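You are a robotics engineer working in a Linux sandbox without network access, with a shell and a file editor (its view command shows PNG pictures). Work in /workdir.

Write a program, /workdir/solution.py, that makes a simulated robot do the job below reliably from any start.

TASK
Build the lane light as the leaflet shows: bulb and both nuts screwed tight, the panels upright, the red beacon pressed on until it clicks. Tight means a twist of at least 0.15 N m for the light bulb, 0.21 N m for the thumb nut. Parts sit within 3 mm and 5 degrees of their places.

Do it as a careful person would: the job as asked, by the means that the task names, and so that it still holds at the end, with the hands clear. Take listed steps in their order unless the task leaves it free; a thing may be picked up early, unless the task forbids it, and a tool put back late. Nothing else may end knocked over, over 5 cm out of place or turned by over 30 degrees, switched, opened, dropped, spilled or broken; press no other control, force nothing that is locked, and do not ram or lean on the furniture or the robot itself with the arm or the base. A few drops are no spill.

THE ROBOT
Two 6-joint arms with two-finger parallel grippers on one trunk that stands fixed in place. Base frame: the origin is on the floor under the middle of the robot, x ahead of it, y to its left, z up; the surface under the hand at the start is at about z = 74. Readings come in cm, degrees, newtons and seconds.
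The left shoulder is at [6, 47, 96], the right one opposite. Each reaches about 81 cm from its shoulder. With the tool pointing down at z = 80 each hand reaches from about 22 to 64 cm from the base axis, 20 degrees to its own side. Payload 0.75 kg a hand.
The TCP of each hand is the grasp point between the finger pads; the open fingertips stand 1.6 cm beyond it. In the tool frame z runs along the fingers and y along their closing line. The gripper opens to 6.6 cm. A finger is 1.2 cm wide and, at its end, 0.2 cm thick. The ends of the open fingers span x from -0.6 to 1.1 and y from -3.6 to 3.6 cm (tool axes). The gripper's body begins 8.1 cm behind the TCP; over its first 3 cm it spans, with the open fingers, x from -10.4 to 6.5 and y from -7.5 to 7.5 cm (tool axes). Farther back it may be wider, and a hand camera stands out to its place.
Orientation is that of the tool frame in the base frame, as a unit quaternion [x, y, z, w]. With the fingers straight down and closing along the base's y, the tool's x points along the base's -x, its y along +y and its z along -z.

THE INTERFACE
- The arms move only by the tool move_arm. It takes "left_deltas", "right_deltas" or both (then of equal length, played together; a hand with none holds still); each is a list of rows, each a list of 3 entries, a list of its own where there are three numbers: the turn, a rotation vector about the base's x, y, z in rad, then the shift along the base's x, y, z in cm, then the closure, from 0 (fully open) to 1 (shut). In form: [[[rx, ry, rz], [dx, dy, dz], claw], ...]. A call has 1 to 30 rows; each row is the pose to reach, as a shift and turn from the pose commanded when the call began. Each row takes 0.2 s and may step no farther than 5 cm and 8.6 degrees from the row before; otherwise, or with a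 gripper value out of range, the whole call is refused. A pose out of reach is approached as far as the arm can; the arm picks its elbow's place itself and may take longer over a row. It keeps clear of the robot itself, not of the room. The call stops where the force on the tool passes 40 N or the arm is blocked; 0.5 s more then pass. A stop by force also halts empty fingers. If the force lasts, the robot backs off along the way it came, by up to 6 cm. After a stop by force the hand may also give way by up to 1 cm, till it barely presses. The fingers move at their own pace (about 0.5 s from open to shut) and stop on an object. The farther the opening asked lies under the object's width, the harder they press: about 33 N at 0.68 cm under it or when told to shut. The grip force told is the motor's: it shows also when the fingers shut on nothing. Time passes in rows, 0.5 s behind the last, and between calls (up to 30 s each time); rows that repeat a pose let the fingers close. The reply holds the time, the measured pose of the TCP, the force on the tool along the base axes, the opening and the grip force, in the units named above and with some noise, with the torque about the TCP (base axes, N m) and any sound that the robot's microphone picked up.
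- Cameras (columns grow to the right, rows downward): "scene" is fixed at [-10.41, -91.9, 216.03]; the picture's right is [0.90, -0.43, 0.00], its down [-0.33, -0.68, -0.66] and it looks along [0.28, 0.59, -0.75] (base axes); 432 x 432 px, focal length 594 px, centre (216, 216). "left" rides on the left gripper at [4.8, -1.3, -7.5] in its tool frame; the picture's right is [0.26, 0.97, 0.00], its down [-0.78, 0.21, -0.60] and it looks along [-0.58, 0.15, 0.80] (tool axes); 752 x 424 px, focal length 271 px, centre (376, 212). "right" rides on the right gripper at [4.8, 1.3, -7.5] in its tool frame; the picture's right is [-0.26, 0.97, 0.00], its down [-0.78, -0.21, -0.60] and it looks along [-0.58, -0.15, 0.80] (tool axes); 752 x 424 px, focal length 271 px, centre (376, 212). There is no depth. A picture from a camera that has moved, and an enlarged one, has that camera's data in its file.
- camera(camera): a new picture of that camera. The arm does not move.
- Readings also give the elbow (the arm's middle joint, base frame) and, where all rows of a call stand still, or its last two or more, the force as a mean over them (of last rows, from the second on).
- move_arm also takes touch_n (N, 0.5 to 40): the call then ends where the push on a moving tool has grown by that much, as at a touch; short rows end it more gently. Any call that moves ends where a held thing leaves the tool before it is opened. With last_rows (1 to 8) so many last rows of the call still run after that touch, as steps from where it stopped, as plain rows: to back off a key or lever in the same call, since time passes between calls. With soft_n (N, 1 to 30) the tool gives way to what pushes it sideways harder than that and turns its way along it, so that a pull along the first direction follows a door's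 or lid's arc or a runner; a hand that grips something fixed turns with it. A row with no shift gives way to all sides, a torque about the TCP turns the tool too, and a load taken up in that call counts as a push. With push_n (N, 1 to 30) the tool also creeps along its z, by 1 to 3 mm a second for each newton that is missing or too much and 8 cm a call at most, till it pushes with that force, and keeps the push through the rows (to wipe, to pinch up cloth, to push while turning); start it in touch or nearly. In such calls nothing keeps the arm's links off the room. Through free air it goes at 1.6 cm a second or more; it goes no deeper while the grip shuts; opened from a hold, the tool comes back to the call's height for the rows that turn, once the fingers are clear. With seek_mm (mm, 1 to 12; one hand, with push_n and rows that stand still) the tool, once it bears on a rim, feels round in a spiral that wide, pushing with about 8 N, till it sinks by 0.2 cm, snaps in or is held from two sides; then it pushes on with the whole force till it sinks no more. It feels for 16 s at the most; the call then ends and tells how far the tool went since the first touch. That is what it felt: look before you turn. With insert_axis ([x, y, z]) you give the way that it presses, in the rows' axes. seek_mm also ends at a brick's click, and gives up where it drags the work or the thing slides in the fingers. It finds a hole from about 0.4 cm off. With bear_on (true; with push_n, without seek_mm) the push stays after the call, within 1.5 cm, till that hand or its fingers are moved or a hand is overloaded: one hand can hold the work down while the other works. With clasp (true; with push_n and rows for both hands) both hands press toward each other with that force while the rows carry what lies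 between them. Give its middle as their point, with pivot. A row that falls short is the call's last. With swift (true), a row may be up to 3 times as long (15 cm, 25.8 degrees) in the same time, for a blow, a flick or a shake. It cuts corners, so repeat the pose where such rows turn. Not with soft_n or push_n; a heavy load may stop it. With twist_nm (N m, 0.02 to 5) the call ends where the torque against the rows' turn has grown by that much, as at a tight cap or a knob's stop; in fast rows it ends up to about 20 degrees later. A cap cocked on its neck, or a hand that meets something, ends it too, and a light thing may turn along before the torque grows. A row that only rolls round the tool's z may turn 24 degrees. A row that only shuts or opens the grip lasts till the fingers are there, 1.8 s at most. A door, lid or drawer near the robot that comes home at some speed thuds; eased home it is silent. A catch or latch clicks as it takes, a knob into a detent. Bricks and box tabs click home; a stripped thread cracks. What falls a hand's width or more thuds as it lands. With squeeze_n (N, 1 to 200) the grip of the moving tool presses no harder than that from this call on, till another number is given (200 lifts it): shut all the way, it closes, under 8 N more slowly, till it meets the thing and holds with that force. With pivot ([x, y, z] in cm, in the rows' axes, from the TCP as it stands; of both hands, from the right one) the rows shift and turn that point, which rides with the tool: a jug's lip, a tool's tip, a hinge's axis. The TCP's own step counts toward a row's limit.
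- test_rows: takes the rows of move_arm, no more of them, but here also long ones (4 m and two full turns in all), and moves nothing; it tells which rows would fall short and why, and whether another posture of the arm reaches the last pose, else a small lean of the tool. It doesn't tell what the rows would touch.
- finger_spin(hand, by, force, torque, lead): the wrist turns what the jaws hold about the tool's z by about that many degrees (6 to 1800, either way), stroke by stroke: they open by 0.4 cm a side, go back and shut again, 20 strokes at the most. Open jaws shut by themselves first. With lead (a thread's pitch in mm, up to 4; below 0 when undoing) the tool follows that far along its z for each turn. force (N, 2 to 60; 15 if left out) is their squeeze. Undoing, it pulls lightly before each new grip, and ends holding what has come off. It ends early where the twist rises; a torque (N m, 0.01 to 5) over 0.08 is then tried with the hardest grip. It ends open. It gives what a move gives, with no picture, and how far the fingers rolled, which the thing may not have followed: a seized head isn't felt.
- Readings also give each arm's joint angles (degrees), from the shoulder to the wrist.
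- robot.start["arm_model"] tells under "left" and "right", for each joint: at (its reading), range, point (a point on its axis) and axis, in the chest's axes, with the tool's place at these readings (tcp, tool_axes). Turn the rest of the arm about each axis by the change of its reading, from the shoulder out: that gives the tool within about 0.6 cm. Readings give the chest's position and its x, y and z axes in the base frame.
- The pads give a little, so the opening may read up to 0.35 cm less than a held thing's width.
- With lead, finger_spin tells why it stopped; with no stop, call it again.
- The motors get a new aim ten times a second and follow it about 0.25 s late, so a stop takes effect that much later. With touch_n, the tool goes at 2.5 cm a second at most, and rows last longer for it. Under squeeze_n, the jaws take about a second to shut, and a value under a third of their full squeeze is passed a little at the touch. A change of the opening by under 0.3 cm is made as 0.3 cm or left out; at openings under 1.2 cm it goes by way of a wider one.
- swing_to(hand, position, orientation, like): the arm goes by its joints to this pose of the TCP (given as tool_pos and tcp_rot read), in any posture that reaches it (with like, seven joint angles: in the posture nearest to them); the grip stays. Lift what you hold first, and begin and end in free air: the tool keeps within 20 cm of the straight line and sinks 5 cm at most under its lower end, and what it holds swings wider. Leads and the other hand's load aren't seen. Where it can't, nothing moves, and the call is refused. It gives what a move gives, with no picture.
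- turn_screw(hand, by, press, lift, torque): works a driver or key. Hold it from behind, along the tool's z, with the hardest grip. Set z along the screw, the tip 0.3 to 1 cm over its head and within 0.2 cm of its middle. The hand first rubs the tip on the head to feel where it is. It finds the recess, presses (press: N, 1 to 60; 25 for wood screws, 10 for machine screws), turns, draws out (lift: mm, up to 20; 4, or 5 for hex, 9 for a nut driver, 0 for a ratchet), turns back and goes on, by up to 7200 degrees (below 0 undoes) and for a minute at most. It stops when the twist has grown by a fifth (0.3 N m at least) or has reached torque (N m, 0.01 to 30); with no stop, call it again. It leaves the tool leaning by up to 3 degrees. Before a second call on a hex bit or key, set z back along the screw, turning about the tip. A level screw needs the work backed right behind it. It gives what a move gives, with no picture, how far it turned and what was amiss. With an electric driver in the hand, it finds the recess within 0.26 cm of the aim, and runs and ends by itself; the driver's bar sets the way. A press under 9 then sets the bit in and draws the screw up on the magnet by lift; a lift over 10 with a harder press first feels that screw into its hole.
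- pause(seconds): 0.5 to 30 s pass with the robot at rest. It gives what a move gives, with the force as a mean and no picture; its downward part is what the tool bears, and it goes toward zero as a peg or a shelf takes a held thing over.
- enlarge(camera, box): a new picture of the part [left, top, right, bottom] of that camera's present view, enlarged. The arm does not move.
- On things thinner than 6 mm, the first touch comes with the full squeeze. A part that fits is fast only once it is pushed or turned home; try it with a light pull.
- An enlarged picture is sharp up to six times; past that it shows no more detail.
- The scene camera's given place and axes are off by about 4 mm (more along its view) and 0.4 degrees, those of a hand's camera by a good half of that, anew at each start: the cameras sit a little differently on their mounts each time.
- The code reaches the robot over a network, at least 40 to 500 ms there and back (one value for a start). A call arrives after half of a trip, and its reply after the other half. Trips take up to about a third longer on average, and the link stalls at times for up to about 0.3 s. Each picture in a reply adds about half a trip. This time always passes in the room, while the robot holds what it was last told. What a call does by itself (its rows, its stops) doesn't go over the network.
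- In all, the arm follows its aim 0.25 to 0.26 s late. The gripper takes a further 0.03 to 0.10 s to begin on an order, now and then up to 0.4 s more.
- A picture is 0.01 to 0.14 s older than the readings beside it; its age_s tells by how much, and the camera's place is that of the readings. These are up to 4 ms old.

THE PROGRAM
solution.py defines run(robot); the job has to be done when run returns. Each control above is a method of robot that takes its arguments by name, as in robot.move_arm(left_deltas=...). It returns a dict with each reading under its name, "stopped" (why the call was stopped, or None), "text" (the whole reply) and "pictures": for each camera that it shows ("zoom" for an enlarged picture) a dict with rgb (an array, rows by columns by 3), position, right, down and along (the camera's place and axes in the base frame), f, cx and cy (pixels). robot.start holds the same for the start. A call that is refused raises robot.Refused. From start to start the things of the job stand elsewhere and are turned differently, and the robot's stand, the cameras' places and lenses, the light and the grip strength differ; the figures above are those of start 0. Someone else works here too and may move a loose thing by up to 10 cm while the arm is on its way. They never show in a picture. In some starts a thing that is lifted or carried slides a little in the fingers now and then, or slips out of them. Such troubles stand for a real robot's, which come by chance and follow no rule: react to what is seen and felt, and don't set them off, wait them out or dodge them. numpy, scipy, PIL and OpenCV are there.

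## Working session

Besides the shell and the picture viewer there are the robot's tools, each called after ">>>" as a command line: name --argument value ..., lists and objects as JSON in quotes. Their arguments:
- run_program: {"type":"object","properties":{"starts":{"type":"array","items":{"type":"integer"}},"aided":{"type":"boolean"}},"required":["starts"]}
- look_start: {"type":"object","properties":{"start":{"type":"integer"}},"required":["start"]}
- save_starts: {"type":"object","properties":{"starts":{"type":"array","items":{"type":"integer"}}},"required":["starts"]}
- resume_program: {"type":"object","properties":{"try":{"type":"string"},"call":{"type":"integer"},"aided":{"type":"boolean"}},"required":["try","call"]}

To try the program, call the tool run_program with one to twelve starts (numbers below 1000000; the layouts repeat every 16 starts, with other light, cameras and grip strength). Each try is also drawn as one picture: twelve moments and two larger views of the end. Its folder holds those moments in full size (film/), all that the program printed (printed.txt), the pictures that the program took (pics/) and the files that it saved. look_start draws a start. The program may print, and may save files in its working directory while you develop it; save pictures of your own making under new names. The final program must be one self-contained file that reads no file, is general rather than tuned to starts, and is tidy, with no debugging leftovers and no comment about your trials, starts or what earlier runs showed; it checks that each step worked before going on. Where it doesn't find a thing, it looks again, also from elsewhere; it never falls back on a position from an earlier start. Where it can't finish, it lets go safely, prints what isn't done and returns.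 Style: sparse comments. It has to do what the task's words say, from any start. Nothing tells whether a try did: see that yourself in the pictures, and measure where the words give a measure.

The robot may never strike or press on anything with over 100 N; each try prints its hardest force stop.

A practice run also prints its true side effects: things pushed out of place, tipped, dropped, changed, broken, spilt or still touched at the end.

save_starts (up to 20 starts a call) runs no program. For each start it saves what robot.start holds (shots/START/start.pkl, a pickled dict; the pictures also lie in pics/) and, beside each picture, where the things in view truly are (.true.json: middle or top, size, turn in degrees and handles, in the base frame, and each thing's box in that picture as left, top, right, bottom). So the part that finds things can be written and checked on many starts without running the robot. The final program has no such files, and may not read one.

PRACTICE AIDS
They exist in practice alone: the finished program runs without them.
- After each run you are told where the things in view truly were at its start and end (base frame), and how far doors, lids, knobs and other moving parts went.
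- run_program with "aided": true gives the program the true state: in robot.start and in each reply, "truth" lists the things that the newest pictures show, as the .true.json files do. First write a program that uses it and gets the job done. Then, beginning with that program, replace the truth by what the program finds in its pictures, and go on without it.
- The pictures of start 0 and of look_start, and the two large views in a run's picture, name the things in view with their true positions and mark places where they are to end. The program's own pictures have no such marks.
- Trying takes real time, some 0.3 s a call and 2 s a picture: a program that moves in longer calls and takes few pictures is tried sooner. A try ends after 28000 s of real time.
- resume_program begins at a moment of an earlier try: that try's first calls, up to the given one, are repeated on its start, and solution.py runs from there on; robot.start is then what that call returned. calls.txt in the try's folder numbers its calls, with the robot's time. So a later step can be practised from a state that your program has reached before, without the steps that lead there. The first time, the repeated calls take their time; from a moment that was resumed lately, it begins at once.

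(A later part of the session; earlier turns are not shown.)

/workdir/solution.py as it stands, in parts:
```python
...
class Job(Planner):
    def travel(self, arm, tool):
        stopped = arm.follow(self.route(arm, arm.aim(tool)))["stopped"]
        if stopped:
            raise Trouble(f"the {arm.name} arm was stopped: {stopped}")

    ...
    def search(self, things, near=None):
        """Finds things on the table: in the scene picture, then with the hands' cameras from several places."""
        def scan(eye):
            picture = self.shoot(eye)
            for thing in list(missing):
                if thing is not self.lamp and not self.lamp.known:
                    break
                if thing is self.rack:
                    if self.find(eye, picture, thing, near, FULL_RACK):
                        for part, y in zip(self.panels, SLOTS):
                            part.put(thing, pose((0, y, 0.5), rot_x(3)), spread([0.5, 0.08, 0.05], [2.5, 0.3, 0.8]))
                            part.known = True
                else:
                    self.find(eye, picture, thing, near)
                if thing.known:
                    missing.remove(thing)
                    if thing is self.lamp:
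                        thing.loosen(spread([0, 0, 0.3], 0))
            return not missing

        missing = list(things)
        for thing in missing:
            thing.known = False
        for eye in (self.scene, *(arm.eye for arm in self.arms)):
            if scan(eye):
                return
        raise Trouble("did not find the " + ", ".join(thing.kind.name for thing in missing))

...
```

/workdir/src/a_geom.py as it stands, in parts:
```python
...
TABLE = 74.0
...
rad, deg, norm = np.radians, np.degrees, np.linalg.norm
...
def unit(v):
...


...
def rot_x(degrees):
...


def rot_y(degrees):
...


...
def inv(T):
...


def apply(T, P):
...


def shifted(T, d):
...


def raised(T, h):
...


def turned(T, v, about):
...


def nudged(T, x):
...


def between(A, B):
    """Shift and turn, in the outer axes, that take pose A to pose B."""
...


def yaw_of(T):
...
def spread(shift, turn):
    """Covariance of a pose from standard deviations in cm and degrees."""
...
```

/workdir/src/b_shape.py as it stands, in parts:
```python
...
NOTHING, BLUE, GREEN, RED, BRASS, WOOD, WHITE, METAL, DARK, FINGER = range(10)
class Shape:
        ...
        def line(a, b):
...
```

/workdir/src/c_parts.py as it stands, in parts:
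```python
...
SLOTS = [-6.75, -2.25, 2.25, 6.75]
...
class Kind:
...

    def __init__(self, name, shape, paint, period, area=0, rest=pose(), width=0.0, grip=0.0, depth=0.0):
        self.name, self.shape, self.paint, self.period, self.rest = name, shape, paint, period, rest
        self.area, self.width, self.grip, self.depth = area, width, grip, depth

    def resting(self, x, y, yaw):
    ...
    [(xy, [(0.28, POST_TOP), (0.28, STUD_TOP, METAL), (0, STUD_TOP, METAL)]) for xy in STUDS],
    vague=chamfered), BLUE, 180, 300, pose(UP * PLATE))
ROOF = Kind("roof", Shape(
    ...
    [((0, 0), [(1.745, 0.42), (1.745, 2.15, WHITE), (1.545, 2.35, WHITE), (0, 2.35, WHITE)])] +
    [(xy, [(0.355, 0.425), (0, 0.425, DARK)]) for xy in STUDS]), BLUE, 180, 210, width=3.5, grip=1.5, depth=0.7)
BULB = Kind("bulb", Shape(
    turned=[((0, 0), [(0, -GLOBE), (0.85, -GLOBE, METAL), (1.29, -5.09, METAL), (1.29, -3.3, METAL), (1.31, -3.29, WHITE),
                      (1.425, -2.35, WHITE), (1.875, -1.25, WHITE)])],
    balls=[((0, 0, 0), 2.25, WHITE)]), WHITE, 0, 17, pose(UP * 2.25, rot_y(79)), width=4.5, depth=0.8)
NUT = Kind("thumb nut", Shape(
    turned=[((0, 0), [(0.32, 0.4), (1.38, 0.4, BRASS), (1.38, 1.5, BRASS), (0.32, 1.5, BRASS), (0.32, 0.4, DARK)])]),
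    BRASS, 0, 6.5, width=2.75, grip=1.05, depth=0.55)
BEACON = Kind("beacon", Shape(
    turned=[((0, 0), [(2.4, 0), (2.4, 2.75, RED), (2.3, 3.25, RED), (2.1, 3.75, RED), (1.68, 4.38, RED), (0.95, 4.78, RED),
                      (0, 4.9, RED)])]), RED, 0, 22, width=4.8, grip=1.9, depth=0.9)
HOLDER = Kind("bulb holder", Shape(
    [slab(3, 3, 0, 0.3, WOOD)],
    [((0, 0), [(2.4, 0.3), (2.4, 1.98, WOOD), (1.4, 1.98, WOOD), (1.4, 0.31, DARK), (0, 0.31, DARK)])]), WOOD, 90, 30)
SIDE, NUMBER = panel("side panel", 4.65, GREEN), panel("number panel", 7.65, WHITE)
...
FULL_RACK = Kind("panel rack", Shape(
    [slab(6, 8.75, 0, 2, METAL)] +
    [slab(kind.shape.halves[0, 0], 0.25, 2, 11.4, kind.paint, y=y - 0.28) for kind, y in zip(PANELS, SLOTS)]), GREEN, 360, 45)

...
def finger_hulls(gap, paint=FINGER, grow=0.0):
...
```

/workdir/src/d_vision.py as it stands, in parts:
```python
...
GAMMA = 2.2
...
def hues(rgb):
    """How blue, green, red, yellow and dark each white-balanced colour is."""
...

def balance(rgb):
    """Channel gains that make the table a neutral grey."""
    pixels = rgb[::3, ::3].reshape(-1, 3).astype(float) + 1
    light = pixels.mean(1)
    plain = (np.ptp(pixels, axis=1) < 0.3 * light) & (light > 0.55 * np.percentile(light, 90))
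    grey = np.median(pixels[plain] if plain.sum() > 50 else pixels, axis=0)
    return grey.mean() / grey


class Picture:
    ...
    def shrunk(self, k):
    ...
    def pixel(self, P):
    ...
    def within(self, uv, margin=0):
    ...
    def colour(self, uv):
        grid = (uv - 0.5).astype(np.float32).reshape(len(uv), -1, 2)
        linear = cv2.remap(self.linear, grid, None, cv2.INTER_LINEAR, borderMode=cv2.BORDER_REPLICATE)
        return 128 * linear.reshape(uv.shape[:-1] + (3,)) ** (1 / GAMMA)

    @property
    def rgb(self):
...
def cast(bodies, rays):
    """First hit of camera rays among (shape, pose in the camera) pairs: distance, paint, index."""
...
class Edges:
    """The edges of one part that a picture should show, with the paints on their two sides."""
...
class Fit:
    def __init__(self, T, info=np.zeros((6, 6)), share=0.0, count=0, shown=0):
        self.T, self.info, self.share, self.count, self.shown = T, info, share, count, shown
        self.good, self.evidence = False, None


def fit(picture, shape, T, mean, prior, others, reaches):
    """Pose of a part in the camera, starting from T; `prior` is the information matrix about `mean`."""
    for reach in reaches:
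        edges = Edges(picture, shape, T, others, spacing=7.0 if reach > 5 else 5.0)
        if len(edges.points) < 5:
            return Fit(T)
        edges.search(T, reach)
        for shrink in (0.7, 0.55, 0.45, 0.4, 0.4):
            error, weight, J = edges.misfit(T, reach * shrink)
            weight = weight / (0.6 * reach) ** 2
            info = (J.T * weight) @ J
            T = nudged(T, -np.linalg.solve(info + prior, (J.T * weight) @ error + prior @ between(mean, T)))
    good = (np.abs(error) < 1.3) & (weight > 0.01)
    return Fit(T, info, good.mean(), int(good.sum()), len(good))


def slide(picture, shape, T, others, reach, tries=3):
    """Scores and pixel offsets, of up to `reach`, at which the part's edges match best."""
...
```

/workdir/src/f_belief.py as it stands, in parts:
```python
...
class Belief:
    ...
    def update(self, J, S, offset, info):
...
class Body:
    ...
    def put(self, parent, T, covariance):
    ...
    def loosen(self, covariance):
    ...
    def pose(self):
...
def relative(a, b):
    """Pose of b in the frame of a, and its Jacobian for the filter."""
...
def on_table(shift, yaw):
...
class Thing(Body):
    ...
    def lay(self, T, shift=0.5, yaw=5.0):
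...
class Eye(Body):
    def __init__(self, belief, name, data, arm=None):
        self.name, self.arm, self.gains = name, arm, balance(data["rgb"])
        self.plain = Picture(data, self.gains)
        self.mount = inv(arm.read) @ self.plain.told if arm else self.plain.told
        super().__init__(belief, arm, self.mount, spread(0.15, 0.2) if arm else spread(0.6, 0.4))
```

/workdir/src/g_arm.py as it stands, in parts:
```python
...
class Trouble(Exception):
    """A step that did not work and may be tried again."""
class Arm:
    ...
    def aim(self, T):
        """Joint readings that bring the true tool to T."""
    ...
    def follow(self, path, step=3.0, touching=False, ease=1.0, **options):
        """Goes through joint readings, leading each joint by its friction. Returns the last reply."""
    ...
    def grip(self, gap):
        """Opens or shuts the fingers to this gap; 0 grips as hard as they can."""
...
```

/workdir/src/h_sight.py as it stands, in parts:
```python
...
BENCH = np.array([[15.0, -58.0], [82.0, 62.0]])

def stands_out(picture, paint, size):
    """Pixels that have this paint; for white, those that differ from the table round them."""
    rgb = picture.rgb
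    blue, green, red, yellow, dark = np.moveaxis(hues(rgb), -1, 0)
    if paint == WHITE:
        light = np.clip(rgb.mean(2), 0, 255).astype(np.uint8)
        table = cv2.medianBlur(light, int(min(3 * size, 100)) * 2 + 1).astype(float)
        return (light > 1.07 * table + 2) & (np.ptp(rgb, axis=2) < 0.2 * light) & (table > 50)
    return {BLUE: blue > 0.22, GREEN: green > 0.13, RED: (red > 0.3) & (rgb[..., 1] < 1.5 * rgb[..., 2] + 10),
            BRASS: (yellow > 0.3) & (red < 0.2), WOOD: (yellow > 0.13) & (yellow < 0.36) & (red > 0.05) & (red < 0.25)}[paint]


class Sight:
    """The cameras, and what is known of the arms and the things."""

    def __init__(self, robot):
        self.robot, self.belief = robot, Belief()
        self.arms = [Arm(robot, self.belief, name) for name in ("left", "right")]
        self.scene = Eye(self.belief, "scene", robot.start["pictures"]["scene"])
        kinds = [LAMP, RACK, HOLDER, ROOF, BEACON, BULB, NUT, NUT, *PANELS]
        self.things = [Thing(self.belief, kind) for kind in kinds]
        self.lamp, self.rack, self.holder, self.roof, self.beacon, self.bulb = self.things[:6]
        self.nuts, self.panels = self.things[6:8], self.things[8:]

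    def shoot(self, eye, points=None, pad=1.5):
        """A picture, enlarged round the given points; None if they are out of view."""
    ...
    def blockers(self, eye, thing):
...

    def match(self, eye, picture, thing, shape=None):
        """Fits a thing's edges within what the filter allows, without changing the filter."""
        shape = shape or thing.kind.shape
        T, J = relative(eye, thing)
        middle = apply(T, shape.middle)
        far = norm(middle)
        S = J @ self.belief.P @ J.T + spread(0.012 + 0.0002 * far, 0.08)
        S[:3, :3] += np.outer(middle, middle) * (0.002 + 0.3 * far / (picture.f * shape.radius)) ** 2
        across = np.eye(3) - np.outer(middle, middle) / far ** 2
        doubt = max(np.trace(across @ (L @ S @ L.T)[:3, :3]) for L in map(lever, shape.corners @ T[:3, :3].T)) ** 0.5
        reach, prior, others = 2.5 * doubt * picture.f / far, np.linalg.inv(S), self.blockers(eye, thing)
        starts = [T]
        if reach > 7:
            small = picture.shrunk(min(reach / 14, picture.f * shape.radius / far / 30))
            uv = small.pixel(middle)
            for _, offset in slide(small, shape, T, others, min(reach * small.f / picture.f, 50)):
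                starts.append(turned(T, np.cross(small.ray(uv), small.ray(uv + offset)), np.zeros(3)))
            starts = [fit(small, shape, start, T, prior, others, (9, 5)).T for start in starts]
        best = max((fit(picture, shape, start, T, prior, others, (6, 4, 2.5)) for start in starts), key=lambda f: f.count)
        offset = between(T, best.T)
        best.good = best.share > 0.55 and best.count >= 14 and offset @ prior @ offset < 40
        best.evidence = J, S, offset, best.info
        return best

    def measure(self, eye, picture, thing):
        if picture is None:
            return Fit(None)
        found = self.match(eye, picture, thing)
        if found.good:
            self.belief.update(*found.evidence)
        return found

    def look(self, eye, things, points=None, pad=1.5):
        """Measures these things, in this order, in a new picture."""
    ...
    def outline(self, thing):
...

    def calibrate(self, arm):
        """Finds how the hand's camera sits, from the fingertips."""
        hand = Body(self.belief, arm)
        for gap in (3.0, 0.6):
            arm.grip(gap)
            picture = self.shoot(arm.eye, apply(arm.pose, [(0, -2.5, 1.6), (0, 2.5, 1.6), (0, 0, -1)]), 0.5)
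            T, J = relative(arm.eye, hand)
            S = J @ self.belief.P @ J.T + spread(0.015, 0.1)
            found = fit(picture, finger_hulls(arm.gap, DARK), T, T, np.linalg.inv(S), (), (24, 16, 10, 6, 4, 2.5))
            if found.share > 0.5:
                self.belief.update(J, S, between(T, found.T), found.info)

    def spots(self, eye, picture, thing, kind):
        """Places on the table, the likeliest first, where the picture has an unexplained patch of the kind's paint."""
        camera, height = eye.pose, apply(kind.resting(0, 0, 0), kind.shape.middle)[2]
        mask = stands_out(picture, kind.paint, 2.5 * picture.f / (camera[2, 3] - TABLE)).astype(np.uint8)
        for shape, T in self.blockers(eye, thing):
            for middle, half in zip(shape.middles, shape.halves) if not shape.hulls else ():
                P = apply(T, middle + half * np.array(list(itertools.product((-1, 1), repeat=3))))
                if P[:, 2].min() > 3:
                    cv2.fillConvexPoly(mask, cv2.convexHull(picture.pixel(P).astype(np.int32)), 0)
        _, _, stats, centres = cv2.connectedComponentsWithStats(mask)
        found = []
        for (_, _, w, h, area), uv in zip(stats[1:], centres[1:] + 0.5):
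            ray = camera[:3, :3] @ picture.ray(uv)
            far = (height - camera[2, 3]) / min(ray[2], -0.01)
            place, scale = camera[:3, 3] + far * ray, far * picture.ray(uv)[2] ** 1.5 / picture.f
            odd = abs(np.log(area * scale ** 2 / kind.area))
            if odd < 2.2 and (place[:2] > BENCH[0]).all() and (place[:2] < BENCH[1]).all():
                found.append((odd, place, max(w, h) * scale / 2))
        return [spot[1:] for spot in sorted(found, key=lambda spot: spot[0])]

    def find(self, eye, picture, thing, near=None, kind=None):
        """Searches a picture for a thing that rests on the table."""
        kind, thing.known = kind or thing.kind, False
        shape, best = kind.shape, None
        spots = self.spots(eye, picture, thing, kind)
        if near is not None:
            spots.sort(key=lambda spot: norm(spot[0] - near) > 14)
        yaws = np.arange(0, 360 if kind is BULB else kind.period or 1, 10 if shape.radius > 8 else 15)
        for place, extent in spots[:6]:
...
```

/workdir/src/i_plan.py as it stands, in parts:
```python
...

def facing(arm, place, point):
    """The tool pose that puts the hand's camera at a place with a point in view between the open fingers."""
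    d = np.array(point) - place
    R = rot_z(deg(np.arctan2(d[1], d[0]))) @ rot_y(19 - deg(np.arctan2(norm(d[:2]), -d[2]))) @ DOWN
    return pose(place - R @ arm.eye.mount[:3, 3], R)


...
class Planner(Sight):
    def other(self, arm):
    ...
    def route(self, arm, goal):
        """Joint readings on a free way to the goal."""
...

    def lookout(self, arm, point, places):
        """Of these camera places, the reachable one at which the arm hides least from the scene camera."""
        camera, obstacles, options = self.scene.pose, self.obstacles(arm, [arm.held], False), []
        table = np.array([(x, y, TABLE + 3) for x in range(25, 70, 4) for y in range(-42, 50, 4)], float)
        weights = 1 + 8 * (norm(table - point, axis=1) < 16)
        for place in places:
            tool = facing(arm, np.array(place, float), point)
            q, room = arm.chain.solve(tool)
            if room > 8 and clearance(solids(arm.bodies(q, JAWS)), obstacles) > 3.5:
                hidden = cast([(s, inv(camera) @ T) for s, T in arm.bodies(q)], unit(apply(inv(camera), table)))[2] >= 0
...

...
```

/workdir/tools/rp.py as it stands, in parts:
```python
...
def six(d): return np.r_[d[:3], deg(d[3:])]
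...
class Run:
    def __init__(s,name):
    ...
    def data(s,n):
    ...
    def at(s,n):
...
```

View /tmp/m.png

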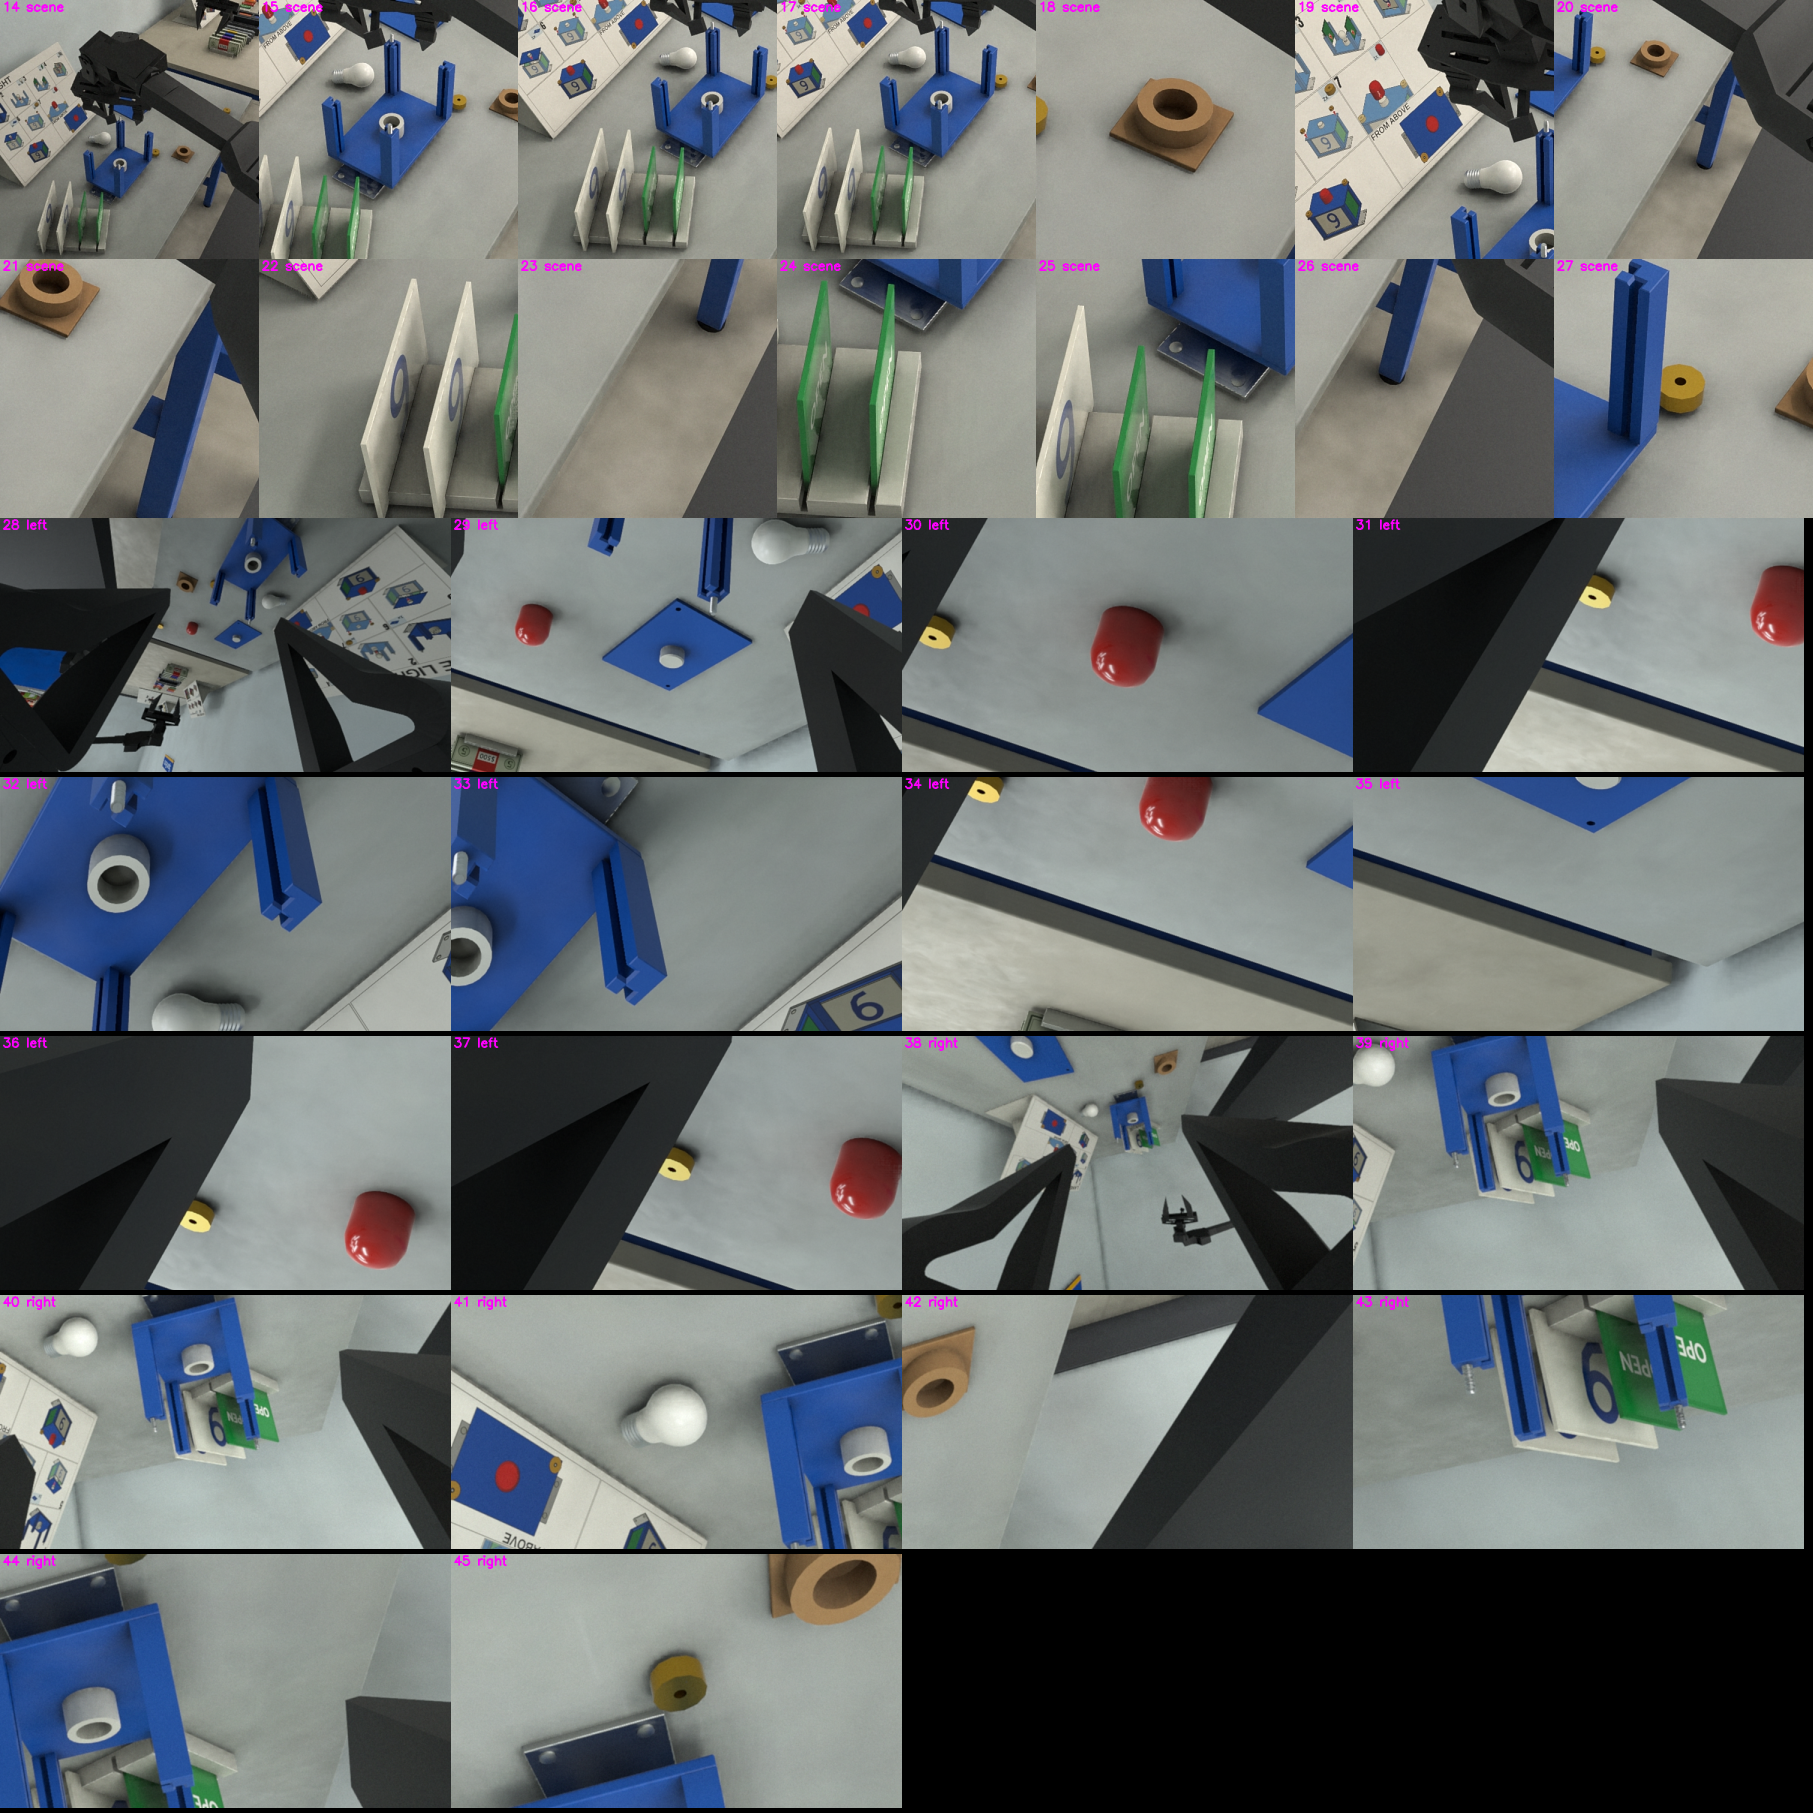

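```bash
cd /workdir && python3 - <<'E'
s=open('src/c_parts.py').read()
s=s.replace("def __init__(self, name, shape, paint, period, area=0, rest=pose(), width=0.0, grip=0.0, depth=0.0):","def __init__(self, name, shape, paint, period, patch=(0, 0, 0, 0), rest=pose(), width=0.0, grip=0.0, depth=0.0):")
s=s.replace("self.area, self.width, self.grip, self.depth = area, width, grip, depth","self.anchor, self.size = np.array(patch[:3], float), patch[3]\n        self.width, self.grip, self.depth = width, grip, depth")
s=s.replace("BLUE, 180, 300, pose","BLUE, 180, (0, 0, 1, 8), pose").replace("BLUE, 180, 210, width","BLUE, 180, (0, 0, 0.4, 7.5), width").replace("WHITE, 0, 17, pose","WHITE, 0, (0, 0, 0, 2.25), pose").replace("BRASS, 0, 6.5, width","BRASS, 0, (0, 0, 1, 1.3), width").replace("RED, 0, 22, width","RED, 0, (0, 0, 2.3, 2.4), width").replace("WOOD, 90, 30)","WOOD, 90, (0, 0, 0.8, 3))").replace("GREEN, 360, 45)","GREEN, 360, (0, -4.8, 6.7, 4.5))")
open('src/c_parts.py','w').write(s)

s=open('src/d_vision.py').read()
s=s.replace('''def balance(rgb):''','''def painted(rgb, paint):
    blue, green, red, yellow, dark = np.moveaxis(hues(rgb), -1, 0)
    return {BLUE: blue > 0.2, GREEN: green > 0.1, RED: (red > 0.25) & (rgb[..., 1] < 1.5 * rgb[..., 2] + 10),
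            BRASS: (yellow > 0.24) & (red < 0.2), WOOD: (yellow > 0.12) & (yellow < 0.4) & (red > 0.05) & (red < 0.25),
            WHITE: (np.ptp(rgb, axis=-1) < 0.25 * rgb.mean(-1)) & (rgb.mean(-1) > 60)}[paint]


def balance(rgb):''')
s=s.replace('''        grid = (uv - 0.5).astype(np.float32).reshape(len(uv), -1, 2)
        linear = cv2.remap(self.linear, grid, None, cv2.INTER_LINEAR, borderMode=cv2.BORDER_REPLICATE)
        return 128 * linear.reshape(uv.shape[:-1] + (3,)) ** (1 / GAMMA)
''','''        grid = (uv - 0.5).astype(np.float32).reshape(len(uv), -1, 2)
        linear = cv2.remap(self.linear, grid, None, cv2.INTER_LINEAR, borderMode=cv2.BORDER_REPLICATE)
        return 128 * linear.reshape(uv.shape[:-1] + (3,)) ** (1 / GAMMA)
''')
s=s.replace('''    def __init__(self, T, info=np.zeros((6, 6)), share=0.0, count=0, shown=0):
        self.T, self.info, self.share, self.count, self.shown = T, info, share, count, shown
        self.good, self.evidence = False, None
''','''    def __init__(self, T, info=np.zeros((6, 6)), count=0, shown=0, surprise=0.0):
        self.T, self.info, self.count, self.shown, self.surprise = T, info, count, shown, surprise
        self.share, self.merit = count / max(shown, 1), count - 0.5 * shown - 0.3 * surprise
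        self.good, self.evidence = self.share > 0.6 and count >= 14 and surprise < 40, None
''')
s=s.replace('''    good = (np.abs(error) < 1.3) & (weight > 0.01)
    return Fit(T, info, good.mean(), int(good.sum()), len(good))
''','''    good, offset = (np.abs(error) < 1.3) & (weight > 0.01), between(mean, T)
    return Fit(T, info, int(good.sum()), len(good), offset @ prior @ offset)
''')
s+='''

def locate(picture, shape, T, S, others):
    """The best fit of a part that is expected at T with covariance S, from several beginnings."""
    middle, prior = apply(T, shape.middle), np.linalg.inv(S)
    far = norm(middle)
    across = np.eye(3) - np.outer(middle, middle) / far ** 2
    doubt = max(np.trace(across @ (L @ S @ L.T)[:3, :3]) for L in map(lever, shape.corners @ T[:3, :3].T)) ** 0.5
    reach, starts = 2.5 * doubt * picture.f / far, [T]
    if reach > 7:
        small = picture.shrunk(min(reach / 14, picture.f * shape.radius / far / 30))
        uv = small.pixel(middle)
        for _, offset in slide(small, shape, T, others, min(reach * small.f / picture.f, 50)):
            starts.append(turned(T, np.cross(small.ray(uv), small.ray(uv + offset)), np.zeros(3)))
        starts = [fit(small, shape, start, T, prior, others, (9, 5)).T for start in starts]
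    best = max((fit(picture, shape, start, T, prior, others, (6, 4, 2.5)) for start in starts), key=lambda f: f.merit)
    rng = np.random.default_rng(0)
    for _ in range(10):
        if not 0.3 < best.share < 0.93:
            break
        jolt = np.linalg.cholesky(np.linalg.inv(prior / 2 + best.info / (5 * best.count))) @ rng.normal(size=6)
        best = max(best, fit(picture, shape, nudged(best.T, jolt), T, prior, others, (10, 6, 4, 2.5)), key=lambda f: f.merit)
    return best


def coated(picture, kind, T, others):
    """The share of a part's visible surface that has its paint."""
    shape = kind.shape
    rays = unit(apply(T, shape.middle) + shape.radius * np.random.default_rng(0).uniform(-1, 1, (1500, 3)))
    _, paint, owner = cast([(shape, T), *others], rays)
    uv = picture.pixel(rays[(owner == 0) & (paint == kind.paint)])
    uv = uv[picture.within(uv)]
    return painted(picture.colour(uv), kind.paint).mean() if len(uv) else 0.0
'''
open('src/d_vision.py','w').write(s)

s=open('src/h_sight.py').read()
a=s.index('def stands_out');b=s.index('class Sight')
s=s[:a]+s[b:]
a=s.index('    def match(');b=s.index('    def measure(')
s=s[:a]+'''    def match(self, eye, picture, body, shape, others):
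        """Fits a body's edges within what the filter allows, without changing the filter."""
        T, J = relative(eye, body)
        middle = apply(T, shape.middle)
        far = norm(middle)
        S = J @ self.belief.P @ J.T + spread(0.012 + 0.0002 * far, 0.08)
        S[:3, :3] += np.outer(middle, middle) * (0.002 + 0.3 * far / (picture.f * shape.radius)) ** 2
        found = locate(picture, shape, T, S, others)
        found.evidence = J, S, between(T, found.T), found.info
        return found

'''+s[b:]
s=s.replace("found = self.match(eye, picture, thing)\n","found = self.match(eye, picture, thing, thing.kind.shape, self.blockers(eye, thing))\n")
a=s.index('    def calibrate(')
s=s[:a]+'''    def calibrate(self, arm):
        """Finds how the hand's camera sits, from the fingertips."""
        for gap in (0.6, 3.0):
            arm.grip(gap)
            picture = self.shoot(arm.eye, apply(arm.pose, [(0, -2, 1.6), (0, 2, 1.6), (0, 0, -1)]), 1.0)
            found = self.match(arm.eye, picture, arm, finger_hulls(arm.gap, DARK), ())
            if found.good:
                self.belief.update(*found.evidence)

    def spots(self, eye, picture, thing, kind, near):
        """Places on the table, the likeliest first, where a patch of the kind's paint and size stands out."""
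        hidden = np.zeros(picture.size[::-1], np.uint8)
        for shape, T in self.blockers(eye, thing):
            for middle, half in zip(shape.middles, shape.halves) if not shape.hulls else ():
                P = apply(T, middle + half * np.array(list(itertools.product((-1, 1), repeat=3))))
                if P[:, 2].min() > 3:
                    cv2.fillConvexPoly(hidden, cv2.convexHull(picture.pixel(P).astype(np.int32)), 1)
        axes = [np.arange(lo, hi, np.clip(kind.size / 3, 0.6, 1.5)) for lo, hi in BENCH.T]
        places = np.stack(np.meshgrid(*axes, apply(kind.resting(0, 0, 0), kind.anchor)[2]), -1).reshape(-1, 3)
        P = apply(inv(eye.pose), places)
        keep = picture.within(picture.pixel(P)) & (P[:, 2] > 5)
        places, P, angle = places[keep], P[keep], np.arange(12)[:, None] * np.pi / 6
        if not len(P):
            return []
        e1 = unit(np.cross(P, [0, 1, 0]))
        ring = kind.size * (np.cos(angle) * e1[:, None] + np.sin(angle) * np.cross(unit(P), e1)[:, None])
        uvs = [picture.pixel(P[:, None] + k * ring) for k in (np.resize([0.7, 0.45], 12)[:, None], 1.4)]
        inner, outer = (picture.colour(uv) for uv in uvs)
        cells = [np.clip(uv.astype(int), 0, picture.size - 1) for uv in uvs]
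        seen = picture.within(uvs[0]) & (hidden[cells[0][..., 1], cells[0][..., 0]] == 0)
        inside = painted(inner, kind.paint)
        if kind.paint == WHITE:
            seen &= painted(outer, WHITE) | ~inside
            votes = np.where(inside, np.clip(np.log((inner.sum(-1) + 9) / (outer.sum(-1) + 9)) / 0.2, -1, 1), -1)
        else:
            votes = 1.0 * inside - 0.6 * painted(outer, kind.paint) * (hidden[cells[1][..., 1], cells[1][..., 0]] == 0)
        score, found = (votes * seen).sum(1) / np.maximum(seen.sum(1), 8), []
        if near is not None:
            score *= np.where(norm(places - near, axis=1) < 15, 1, 0.6)
        while score.max() > (0.1 if kind is FULL_RACK else 0.22) and len(found) < 4:
            found.append(places[score.argmax()])
            score[norm(places - found[-1], axis=1) < 1.5 + 1.2 * kind.size] = 0
        return found

    def find(self, eye, picture, thing, near=None):
        """Searches a picture for a thing that rests on the table."""
        kind, thing.known = FULL_RACK if thing is self.rack else thing.kind, False
        shape, best = kind.shape, None
        yaws = np.arange(0, 360 if kind is BULB else kind.period or 1, 10 if shape.radius > 8 else 15)
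        for place in self.spots(eye, picture, thing, kind, near):
            doubt = 1.0 + 0.6 * kind.size
            close = self.shoot(eye, place[None], norm(shape.corners - kind.anchor, axis=1).max() + doubt / 2)
            camera, others, tries = eye.pose, self.blockers(eye, thing), []
            far = norm(place - camera[:3, 3])
            small = close.shrunk(close.f / far * shape.radius / 36)
            for yaw in yaws:
                T = kind.resting(0, 0, yaw)
                T = shifted(T, place - apply(T, kind.anchor))
                for score, offset in slide(small, shape, inv(camera) @ T, others, doubt * small.f / far, 1):
                    ray = camera[:3, :3] @ small.ray(small.pixel(apply(inv(camera), place)) + offset)
                    tries.append((score, shifted(T, camera[:3, 3] + ray * (place[2] - camera[2, 3]) / ray[2] - place)))
            for _, T in sorted(tries, key=lambda t: -t[0])[:4]:
                thing.put(None, T, on_table(0.8, 7))
                found = self.match(eye, close, thing, shape, others)
                whole = len(Edges(close, shape, found.T).points)
                merit = found.share * min(1, found.shown / (0.6 * whole + 1)) ** 0.5
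                if found.good and merit > (best[0] if best else 0.62) and coated(close, kind, found.T, others) > 0.7:
                    best = merit, camera @ found.T, close
                if best and best[0] > 0.88:
                    break
            if best and best[0] > 0.72:
                break
        if best:
            heading = yaw_of(best[1] @ inv(kind.rest)) if kind is not BULB else deg(np.arctan2(*best[1][1::-1, 2]))
            thing.lay(kind.resting(*best[1][:2, 3], heading), 2.0, 7)
            if thing is self.lamp:
                thing.loosen(spread([0, 0, 0.3], 0))
            self.belief.update(*self.match(eye, best[2], thing, shape, self.blockers(eye, thing)).evidence)
        return bool(best)
'''
open('src/h_sight.py','w').write(s)
s=open('src/f_belief.py').read()
s=s.replace("spread(0.15, 0.2) if arm","spread(0.22, 0.22) if arm")
open('src/f_belief.py','w').write(s)
s=open('src/i_plan.py').read()
s=s.replace('''def facing(arm, place, point):
    """The tool pose that puts the hand's camera at a place with a point in view between the open fingers."""''','''def facing(arm, place, point, pitch):
    """The tool pose that puts the hand's camera at a place, seeing a point `pitch` degrees off the fingers' line."""''').replace("rot_y(19 - deg","rot_y(pitch - deg").replace("def lookout(self, arm, point, places):","def lookout(self, arm, point, places, pitch):").replace("facing(arm, np.array(place, float), point)","facing(arm, np.array(place, float), point, pitch)")
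open('src/i_plan.py','w').write(s)
E
cat > src/j_job.py <<'E'
from i_plan import *


# ---------------------------------------------------------------- getting about and finding things

class Scout(Planner):
    def travel(self, arm, tool):
        stopped = arm.follow(self.route(arm, arm.aim(tool)))["stopped"]
        if stopped:
            raise Trouble(f"the {arm.name} arm was stopped: {stopped}")

    def park(self, arm):
        """Takes a hand to its own side, from where its camera watches the lamp."""
        if arm not in self.parked:
            point = raised(self.lamp.pose, 10)[:3, 3] if self.lamp.known else np.array([46.0, 6.0, 80.0])
            places = [(x, arm.side * y, z) for x in (18, 26, 34, 42) for y in (40, 46, 52) for z in (104, 111, 118)]
            arm.claw = 0.0
            self.travel(arm, self.lookout(arm, point, places, 26))
            self.parked.add(arm)

    def engage(self, arm):
        self.park(self.other(arm))
        self.parked.discard(arm)

    def scan(self, eye, missing, near):
        picture = self.shoot(eye)
        if eye.arm and self.lamp.known:
            self.measure(eye, picture, self.lamp)
        for thing in list(missing):
            if (self.lamp.known or thing is self.lamp) and self.find(eye, picture, thing, near):
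                missing.remove(thing)
                for part, y in zip(self.panels, SLOTS) if thing is self.rack else ():
                    part.put(thing, pose((0, y, 0.5), rot_x(3)), spread([0.5, 0.08, 0.05], [2.5, 0.3, 0.8]))
                    part.known = True
        return not missing

    def search(self, things, near=None):
        """Finds things on the table: from the scene camera, then with the hands' cameras from place after place."""
        missing = list(things)
        for thing in missing:
            thing.known = False
        if self.scan(self.scene, missing, near):
            return
        points = [(x, y) for y in (-24, 30, 0) for x in (35, 58)]
        if near is not None:
            points = [near[:2]] + sorted(points, key=lambda p: norm(p - near[:2]))
        for x, y in points:
            arm, point = self.arms[int(y < 0)], np.array([x, y, TABLE])
            places = [(min(x, 50) - back, y + arm.side * out, z) for back in (3, 10) for out in (0, 10, 20) for z in (108, 115)]
            tool = self.lookout(arm, point, places, 14)
            if tool is not None:
                self.engage(arm)
                self.travel(arm, tool)
                if self.scan(arm.eye, missing, near) or self.scan(self.scene, missing, near):
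                    return
        raise Trouble("did not find the " + ", ".join(thing.kind.name for thing in missing))

    def survey(self):
        for arm in self.arms:
            self.calibrate(arm)
            self.park(arm)
        self.search(self.things[:8])
        places = np.array([thing.pose[:2, 3] for thing in self.things[:8]])
        self.bench = places.min(0) - 1, places.max(0)
        self.parked.clear()
        for arm in self.arms:
            self.park(arm)
            self.look(arm.eye, [self.lamp, self.roof, self.holder])
            self.look(arm.eye, [self.lamp], self.outline(self.lamp))


class Job(Scout):
    pass
E
sed -i 's/        self.nuts, self.panels = self.things\[6:8\], self.things\[8:\]/&\n        self.parked, self.bench = set(), BENCH/' src/h_sight.py
cat > /tmp/t.py <<'E'
import sys;sys.path.insert(0,'/workdir/tools')
from rp import *
R=Run('008/0');ims=[]
j,eye,p=R.at(27);f=j.measure(eye,p,j.lamp);print(f.count,f.shown,f.surprise)
for s in ('008/0','008/15'):
  R=Run(s)
  j=Job(R)
  for k,a in ((1,0),(0,0),(3,1),(2,1)):
    n=list(R.files)[k]
    arm=j.arms[a];p=Picture(R.data(n),arm.eye.gains);gap=R.calls[n-1][3][arm.name+'_finger_gap']
    f=j.match(arm.eye,p,arm,finger_hulls(gap,DARK),());j.belief.update(*f.evidence);print(s,n,gap,f.count,f.shown,six(between(arm.eye.mount,arm.eye.T)))
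for s,ns in (('008/0',[14,27,31]),('008/15',[14,28,38])):
  R=Run(s)
  for n in ns:
    j,eye,p=R.at(n)
    if eye.arm: j.measure(eye,p,j.lamp)
    for t in j.things[:7]:
        print(s,n,t.kind.name,[x[:2].round(0).tolist() for x in j.spots(eye,p,t,FULL_RACK if t is j.rack else t.kind,None)])
E
python3 /tmp/t.py
```

```text
99 130 3.0836189594964023
008/0 4 0.59 193 231 [-0.2   0.03  0.08  0.06 -0.01 -0.1 ]
008/0 2 3.0 137 148 [-0.27  0.05  0.25  0.05 -0.02 -0.04]
008/0 10 0.59 218 220 [-0.33  0.05  0.17 -0.04 -0.07 -0.01]
008/0 8 3.0 141 144 [-0.33  0.05  0.18 -0.02 -0.06 -0.02]
008/15 4 0.6 168 189 [-0.42  0.1  -0.27  0.1   0.17 -0.04]
008/15 2 3.0 149 149 [-0.53  0.13  0.02  0.05  0.18 -0.01]
008/15 10 0.6 213 225 [-0.07  0.11  0.4  -0.23  0.24  0.03]
008/15 8 3.0 166 175 [-0.1   0.12  0.44 -0.24  0.27  0.2 ]
008/0 14 base [[46.0, 22.0], [56.0, -7.0], [50.0, 34.0], [60.0, -18.0]]
008/0 14 panel rack [[36.0, 40.0], [36.0, 47.0], [33.0, 32.0], [28.0, 38.0]]
008/0 14 bulb holder [[33.0, 1.0], [45.0, -22.0], [39.0, -5.0]]
008/0 14 roof [[56.0, -7.0], [48.0, 18.0], [46.0, 34.0], [63.0, -14.0]]
008/0 14 beacon [[47.0, -25.0], [74.0, 11.0]]
008/0 14 bulb [[40.0, 56.0], [59.0, 21.0], [46.0, 44.0], [46.0, 48.0]]
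008/0 14 thumb nut [[40.0, -6.0], [32.0, 28.0], [32.0, -1.0]]
008/0 27 base [[46.0, 23.0], [52.0, 2.0], [76.0, 8.0], [42.0, 10.0]]
008/0 27 panel rack []
008/0 27 bulb holder [[34.0, 6.0]]
008/0 27 roof [[56.0, -1.0], [76.0, 6.0], [63.0, -8.0], [51.0, 10.0]]
008/0 27 beacon [[47.0, -15.0], [47.0, -58.0], [71.0, 11.0], [77.0, 28.0]]
008/0 27 bulb [[58.0, 22.0], [70.0, 6.0], [23.0, 18.0], [70.0, 27.0]]
008/0 27 thumb nut [[35.0, 6.0]]
008/0 31 base [[44.0, 17.0], [46.0, 29.0], [78.0, 14.0], [56.0, 46.0]]
008/0 31 panel rack []
008/0 31 bulb holder [[32.0, -3.0], [34.0, 2.0], [31.0, 26.0]]
008/0 31 roof [[54.0, -10.0], [74.0, 11.0], [48.0, 16.0], [63.0, -16.0]]
008/0 31 beacon [[71.0, 8.0], [76.0, 12.0]]
008/0 31 bulb [[79.0, -3.0], [68.0, -1.0], [58.0, 21.0], [58.0, 16.0]]
008/0 31 thumb nut [[38.0, -9.0], [32.0, 25.0]]
008/15 14 base [[51.0, 18.0], [51.0, 6.0], [81.0, 2.0], [28.0, 5.0]]
008/15 14 panel rack [[45.0, 44.0], [48.0, 36.0]]
008/15 14 bulb holder [[38.0, 2.0]]
008/15 14 roof [[52.0, 22.0], [52.0, 6.0], [80.0, 4.0], [22.0, 5.0]]
008/15 14 beacon [[80.0, 5.0]]
008/15 14 bulb [[64.0, 10.0], [57.0, 36.0], [63.0, 38.0], [75.0, 22.0]]
008/15 14 thumb nut [[46.0, 6.0], [38.0, 1.0]]
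008/15 28 base [[66.0, -16.0], [52.0, 20.0], [66.0, -4.0], [48.0, 10.0]]
008/15 28 panel rack [[75.0, 28.0]]
008/15 28 bulb holder [[38.0, 1.0], [34.0, -31.0], [32.0, -26.0], [48.0, -19.0]]
008/15 28 roof [[66.0, -14.0], [64.0, -4.0], [64.0, -28.0], [81.0, 11.0]]
008/15 28 beacon [[46.0, -19.0], [48.0, -24.0], [80.0, 27.0], [45.0, -14.0]]
008/15 28 bulb [[63.0, 10.0], [74.0, 16.0], [82.0, 13.0], [74.0, 38.0]]
008/15 28 thumb nut [[34.0, -28.0], [46.0, 6.0]]
008/15 38 base [[51.0, 16.0], [58.0, 26.0], [62.0, 38.0], [44.0, 24.0]]
008/15 38 panel rack [[48.0, 35.0], [46.0, 24.0], [48.0, 42.0], [45.0, 50.0]]
008/15 38 bulb holder [[39.0, -2.0], [47.0, 5.0], [46.0, -1.0]]
008/15 38 roof [[66.0, -18.0], [81.0, 11.0], [68.0, -7.0], [54.0, 12.0]]
008/15 38 beacon [[77.0, 6.0]]
008/15 38 bulb [[63.0, 6.0], [76.0, -2.0], [74.0, 30.0], [56.0, 36.0]]
008/15 38 thumb nut [[47.0, 2.0]]
```

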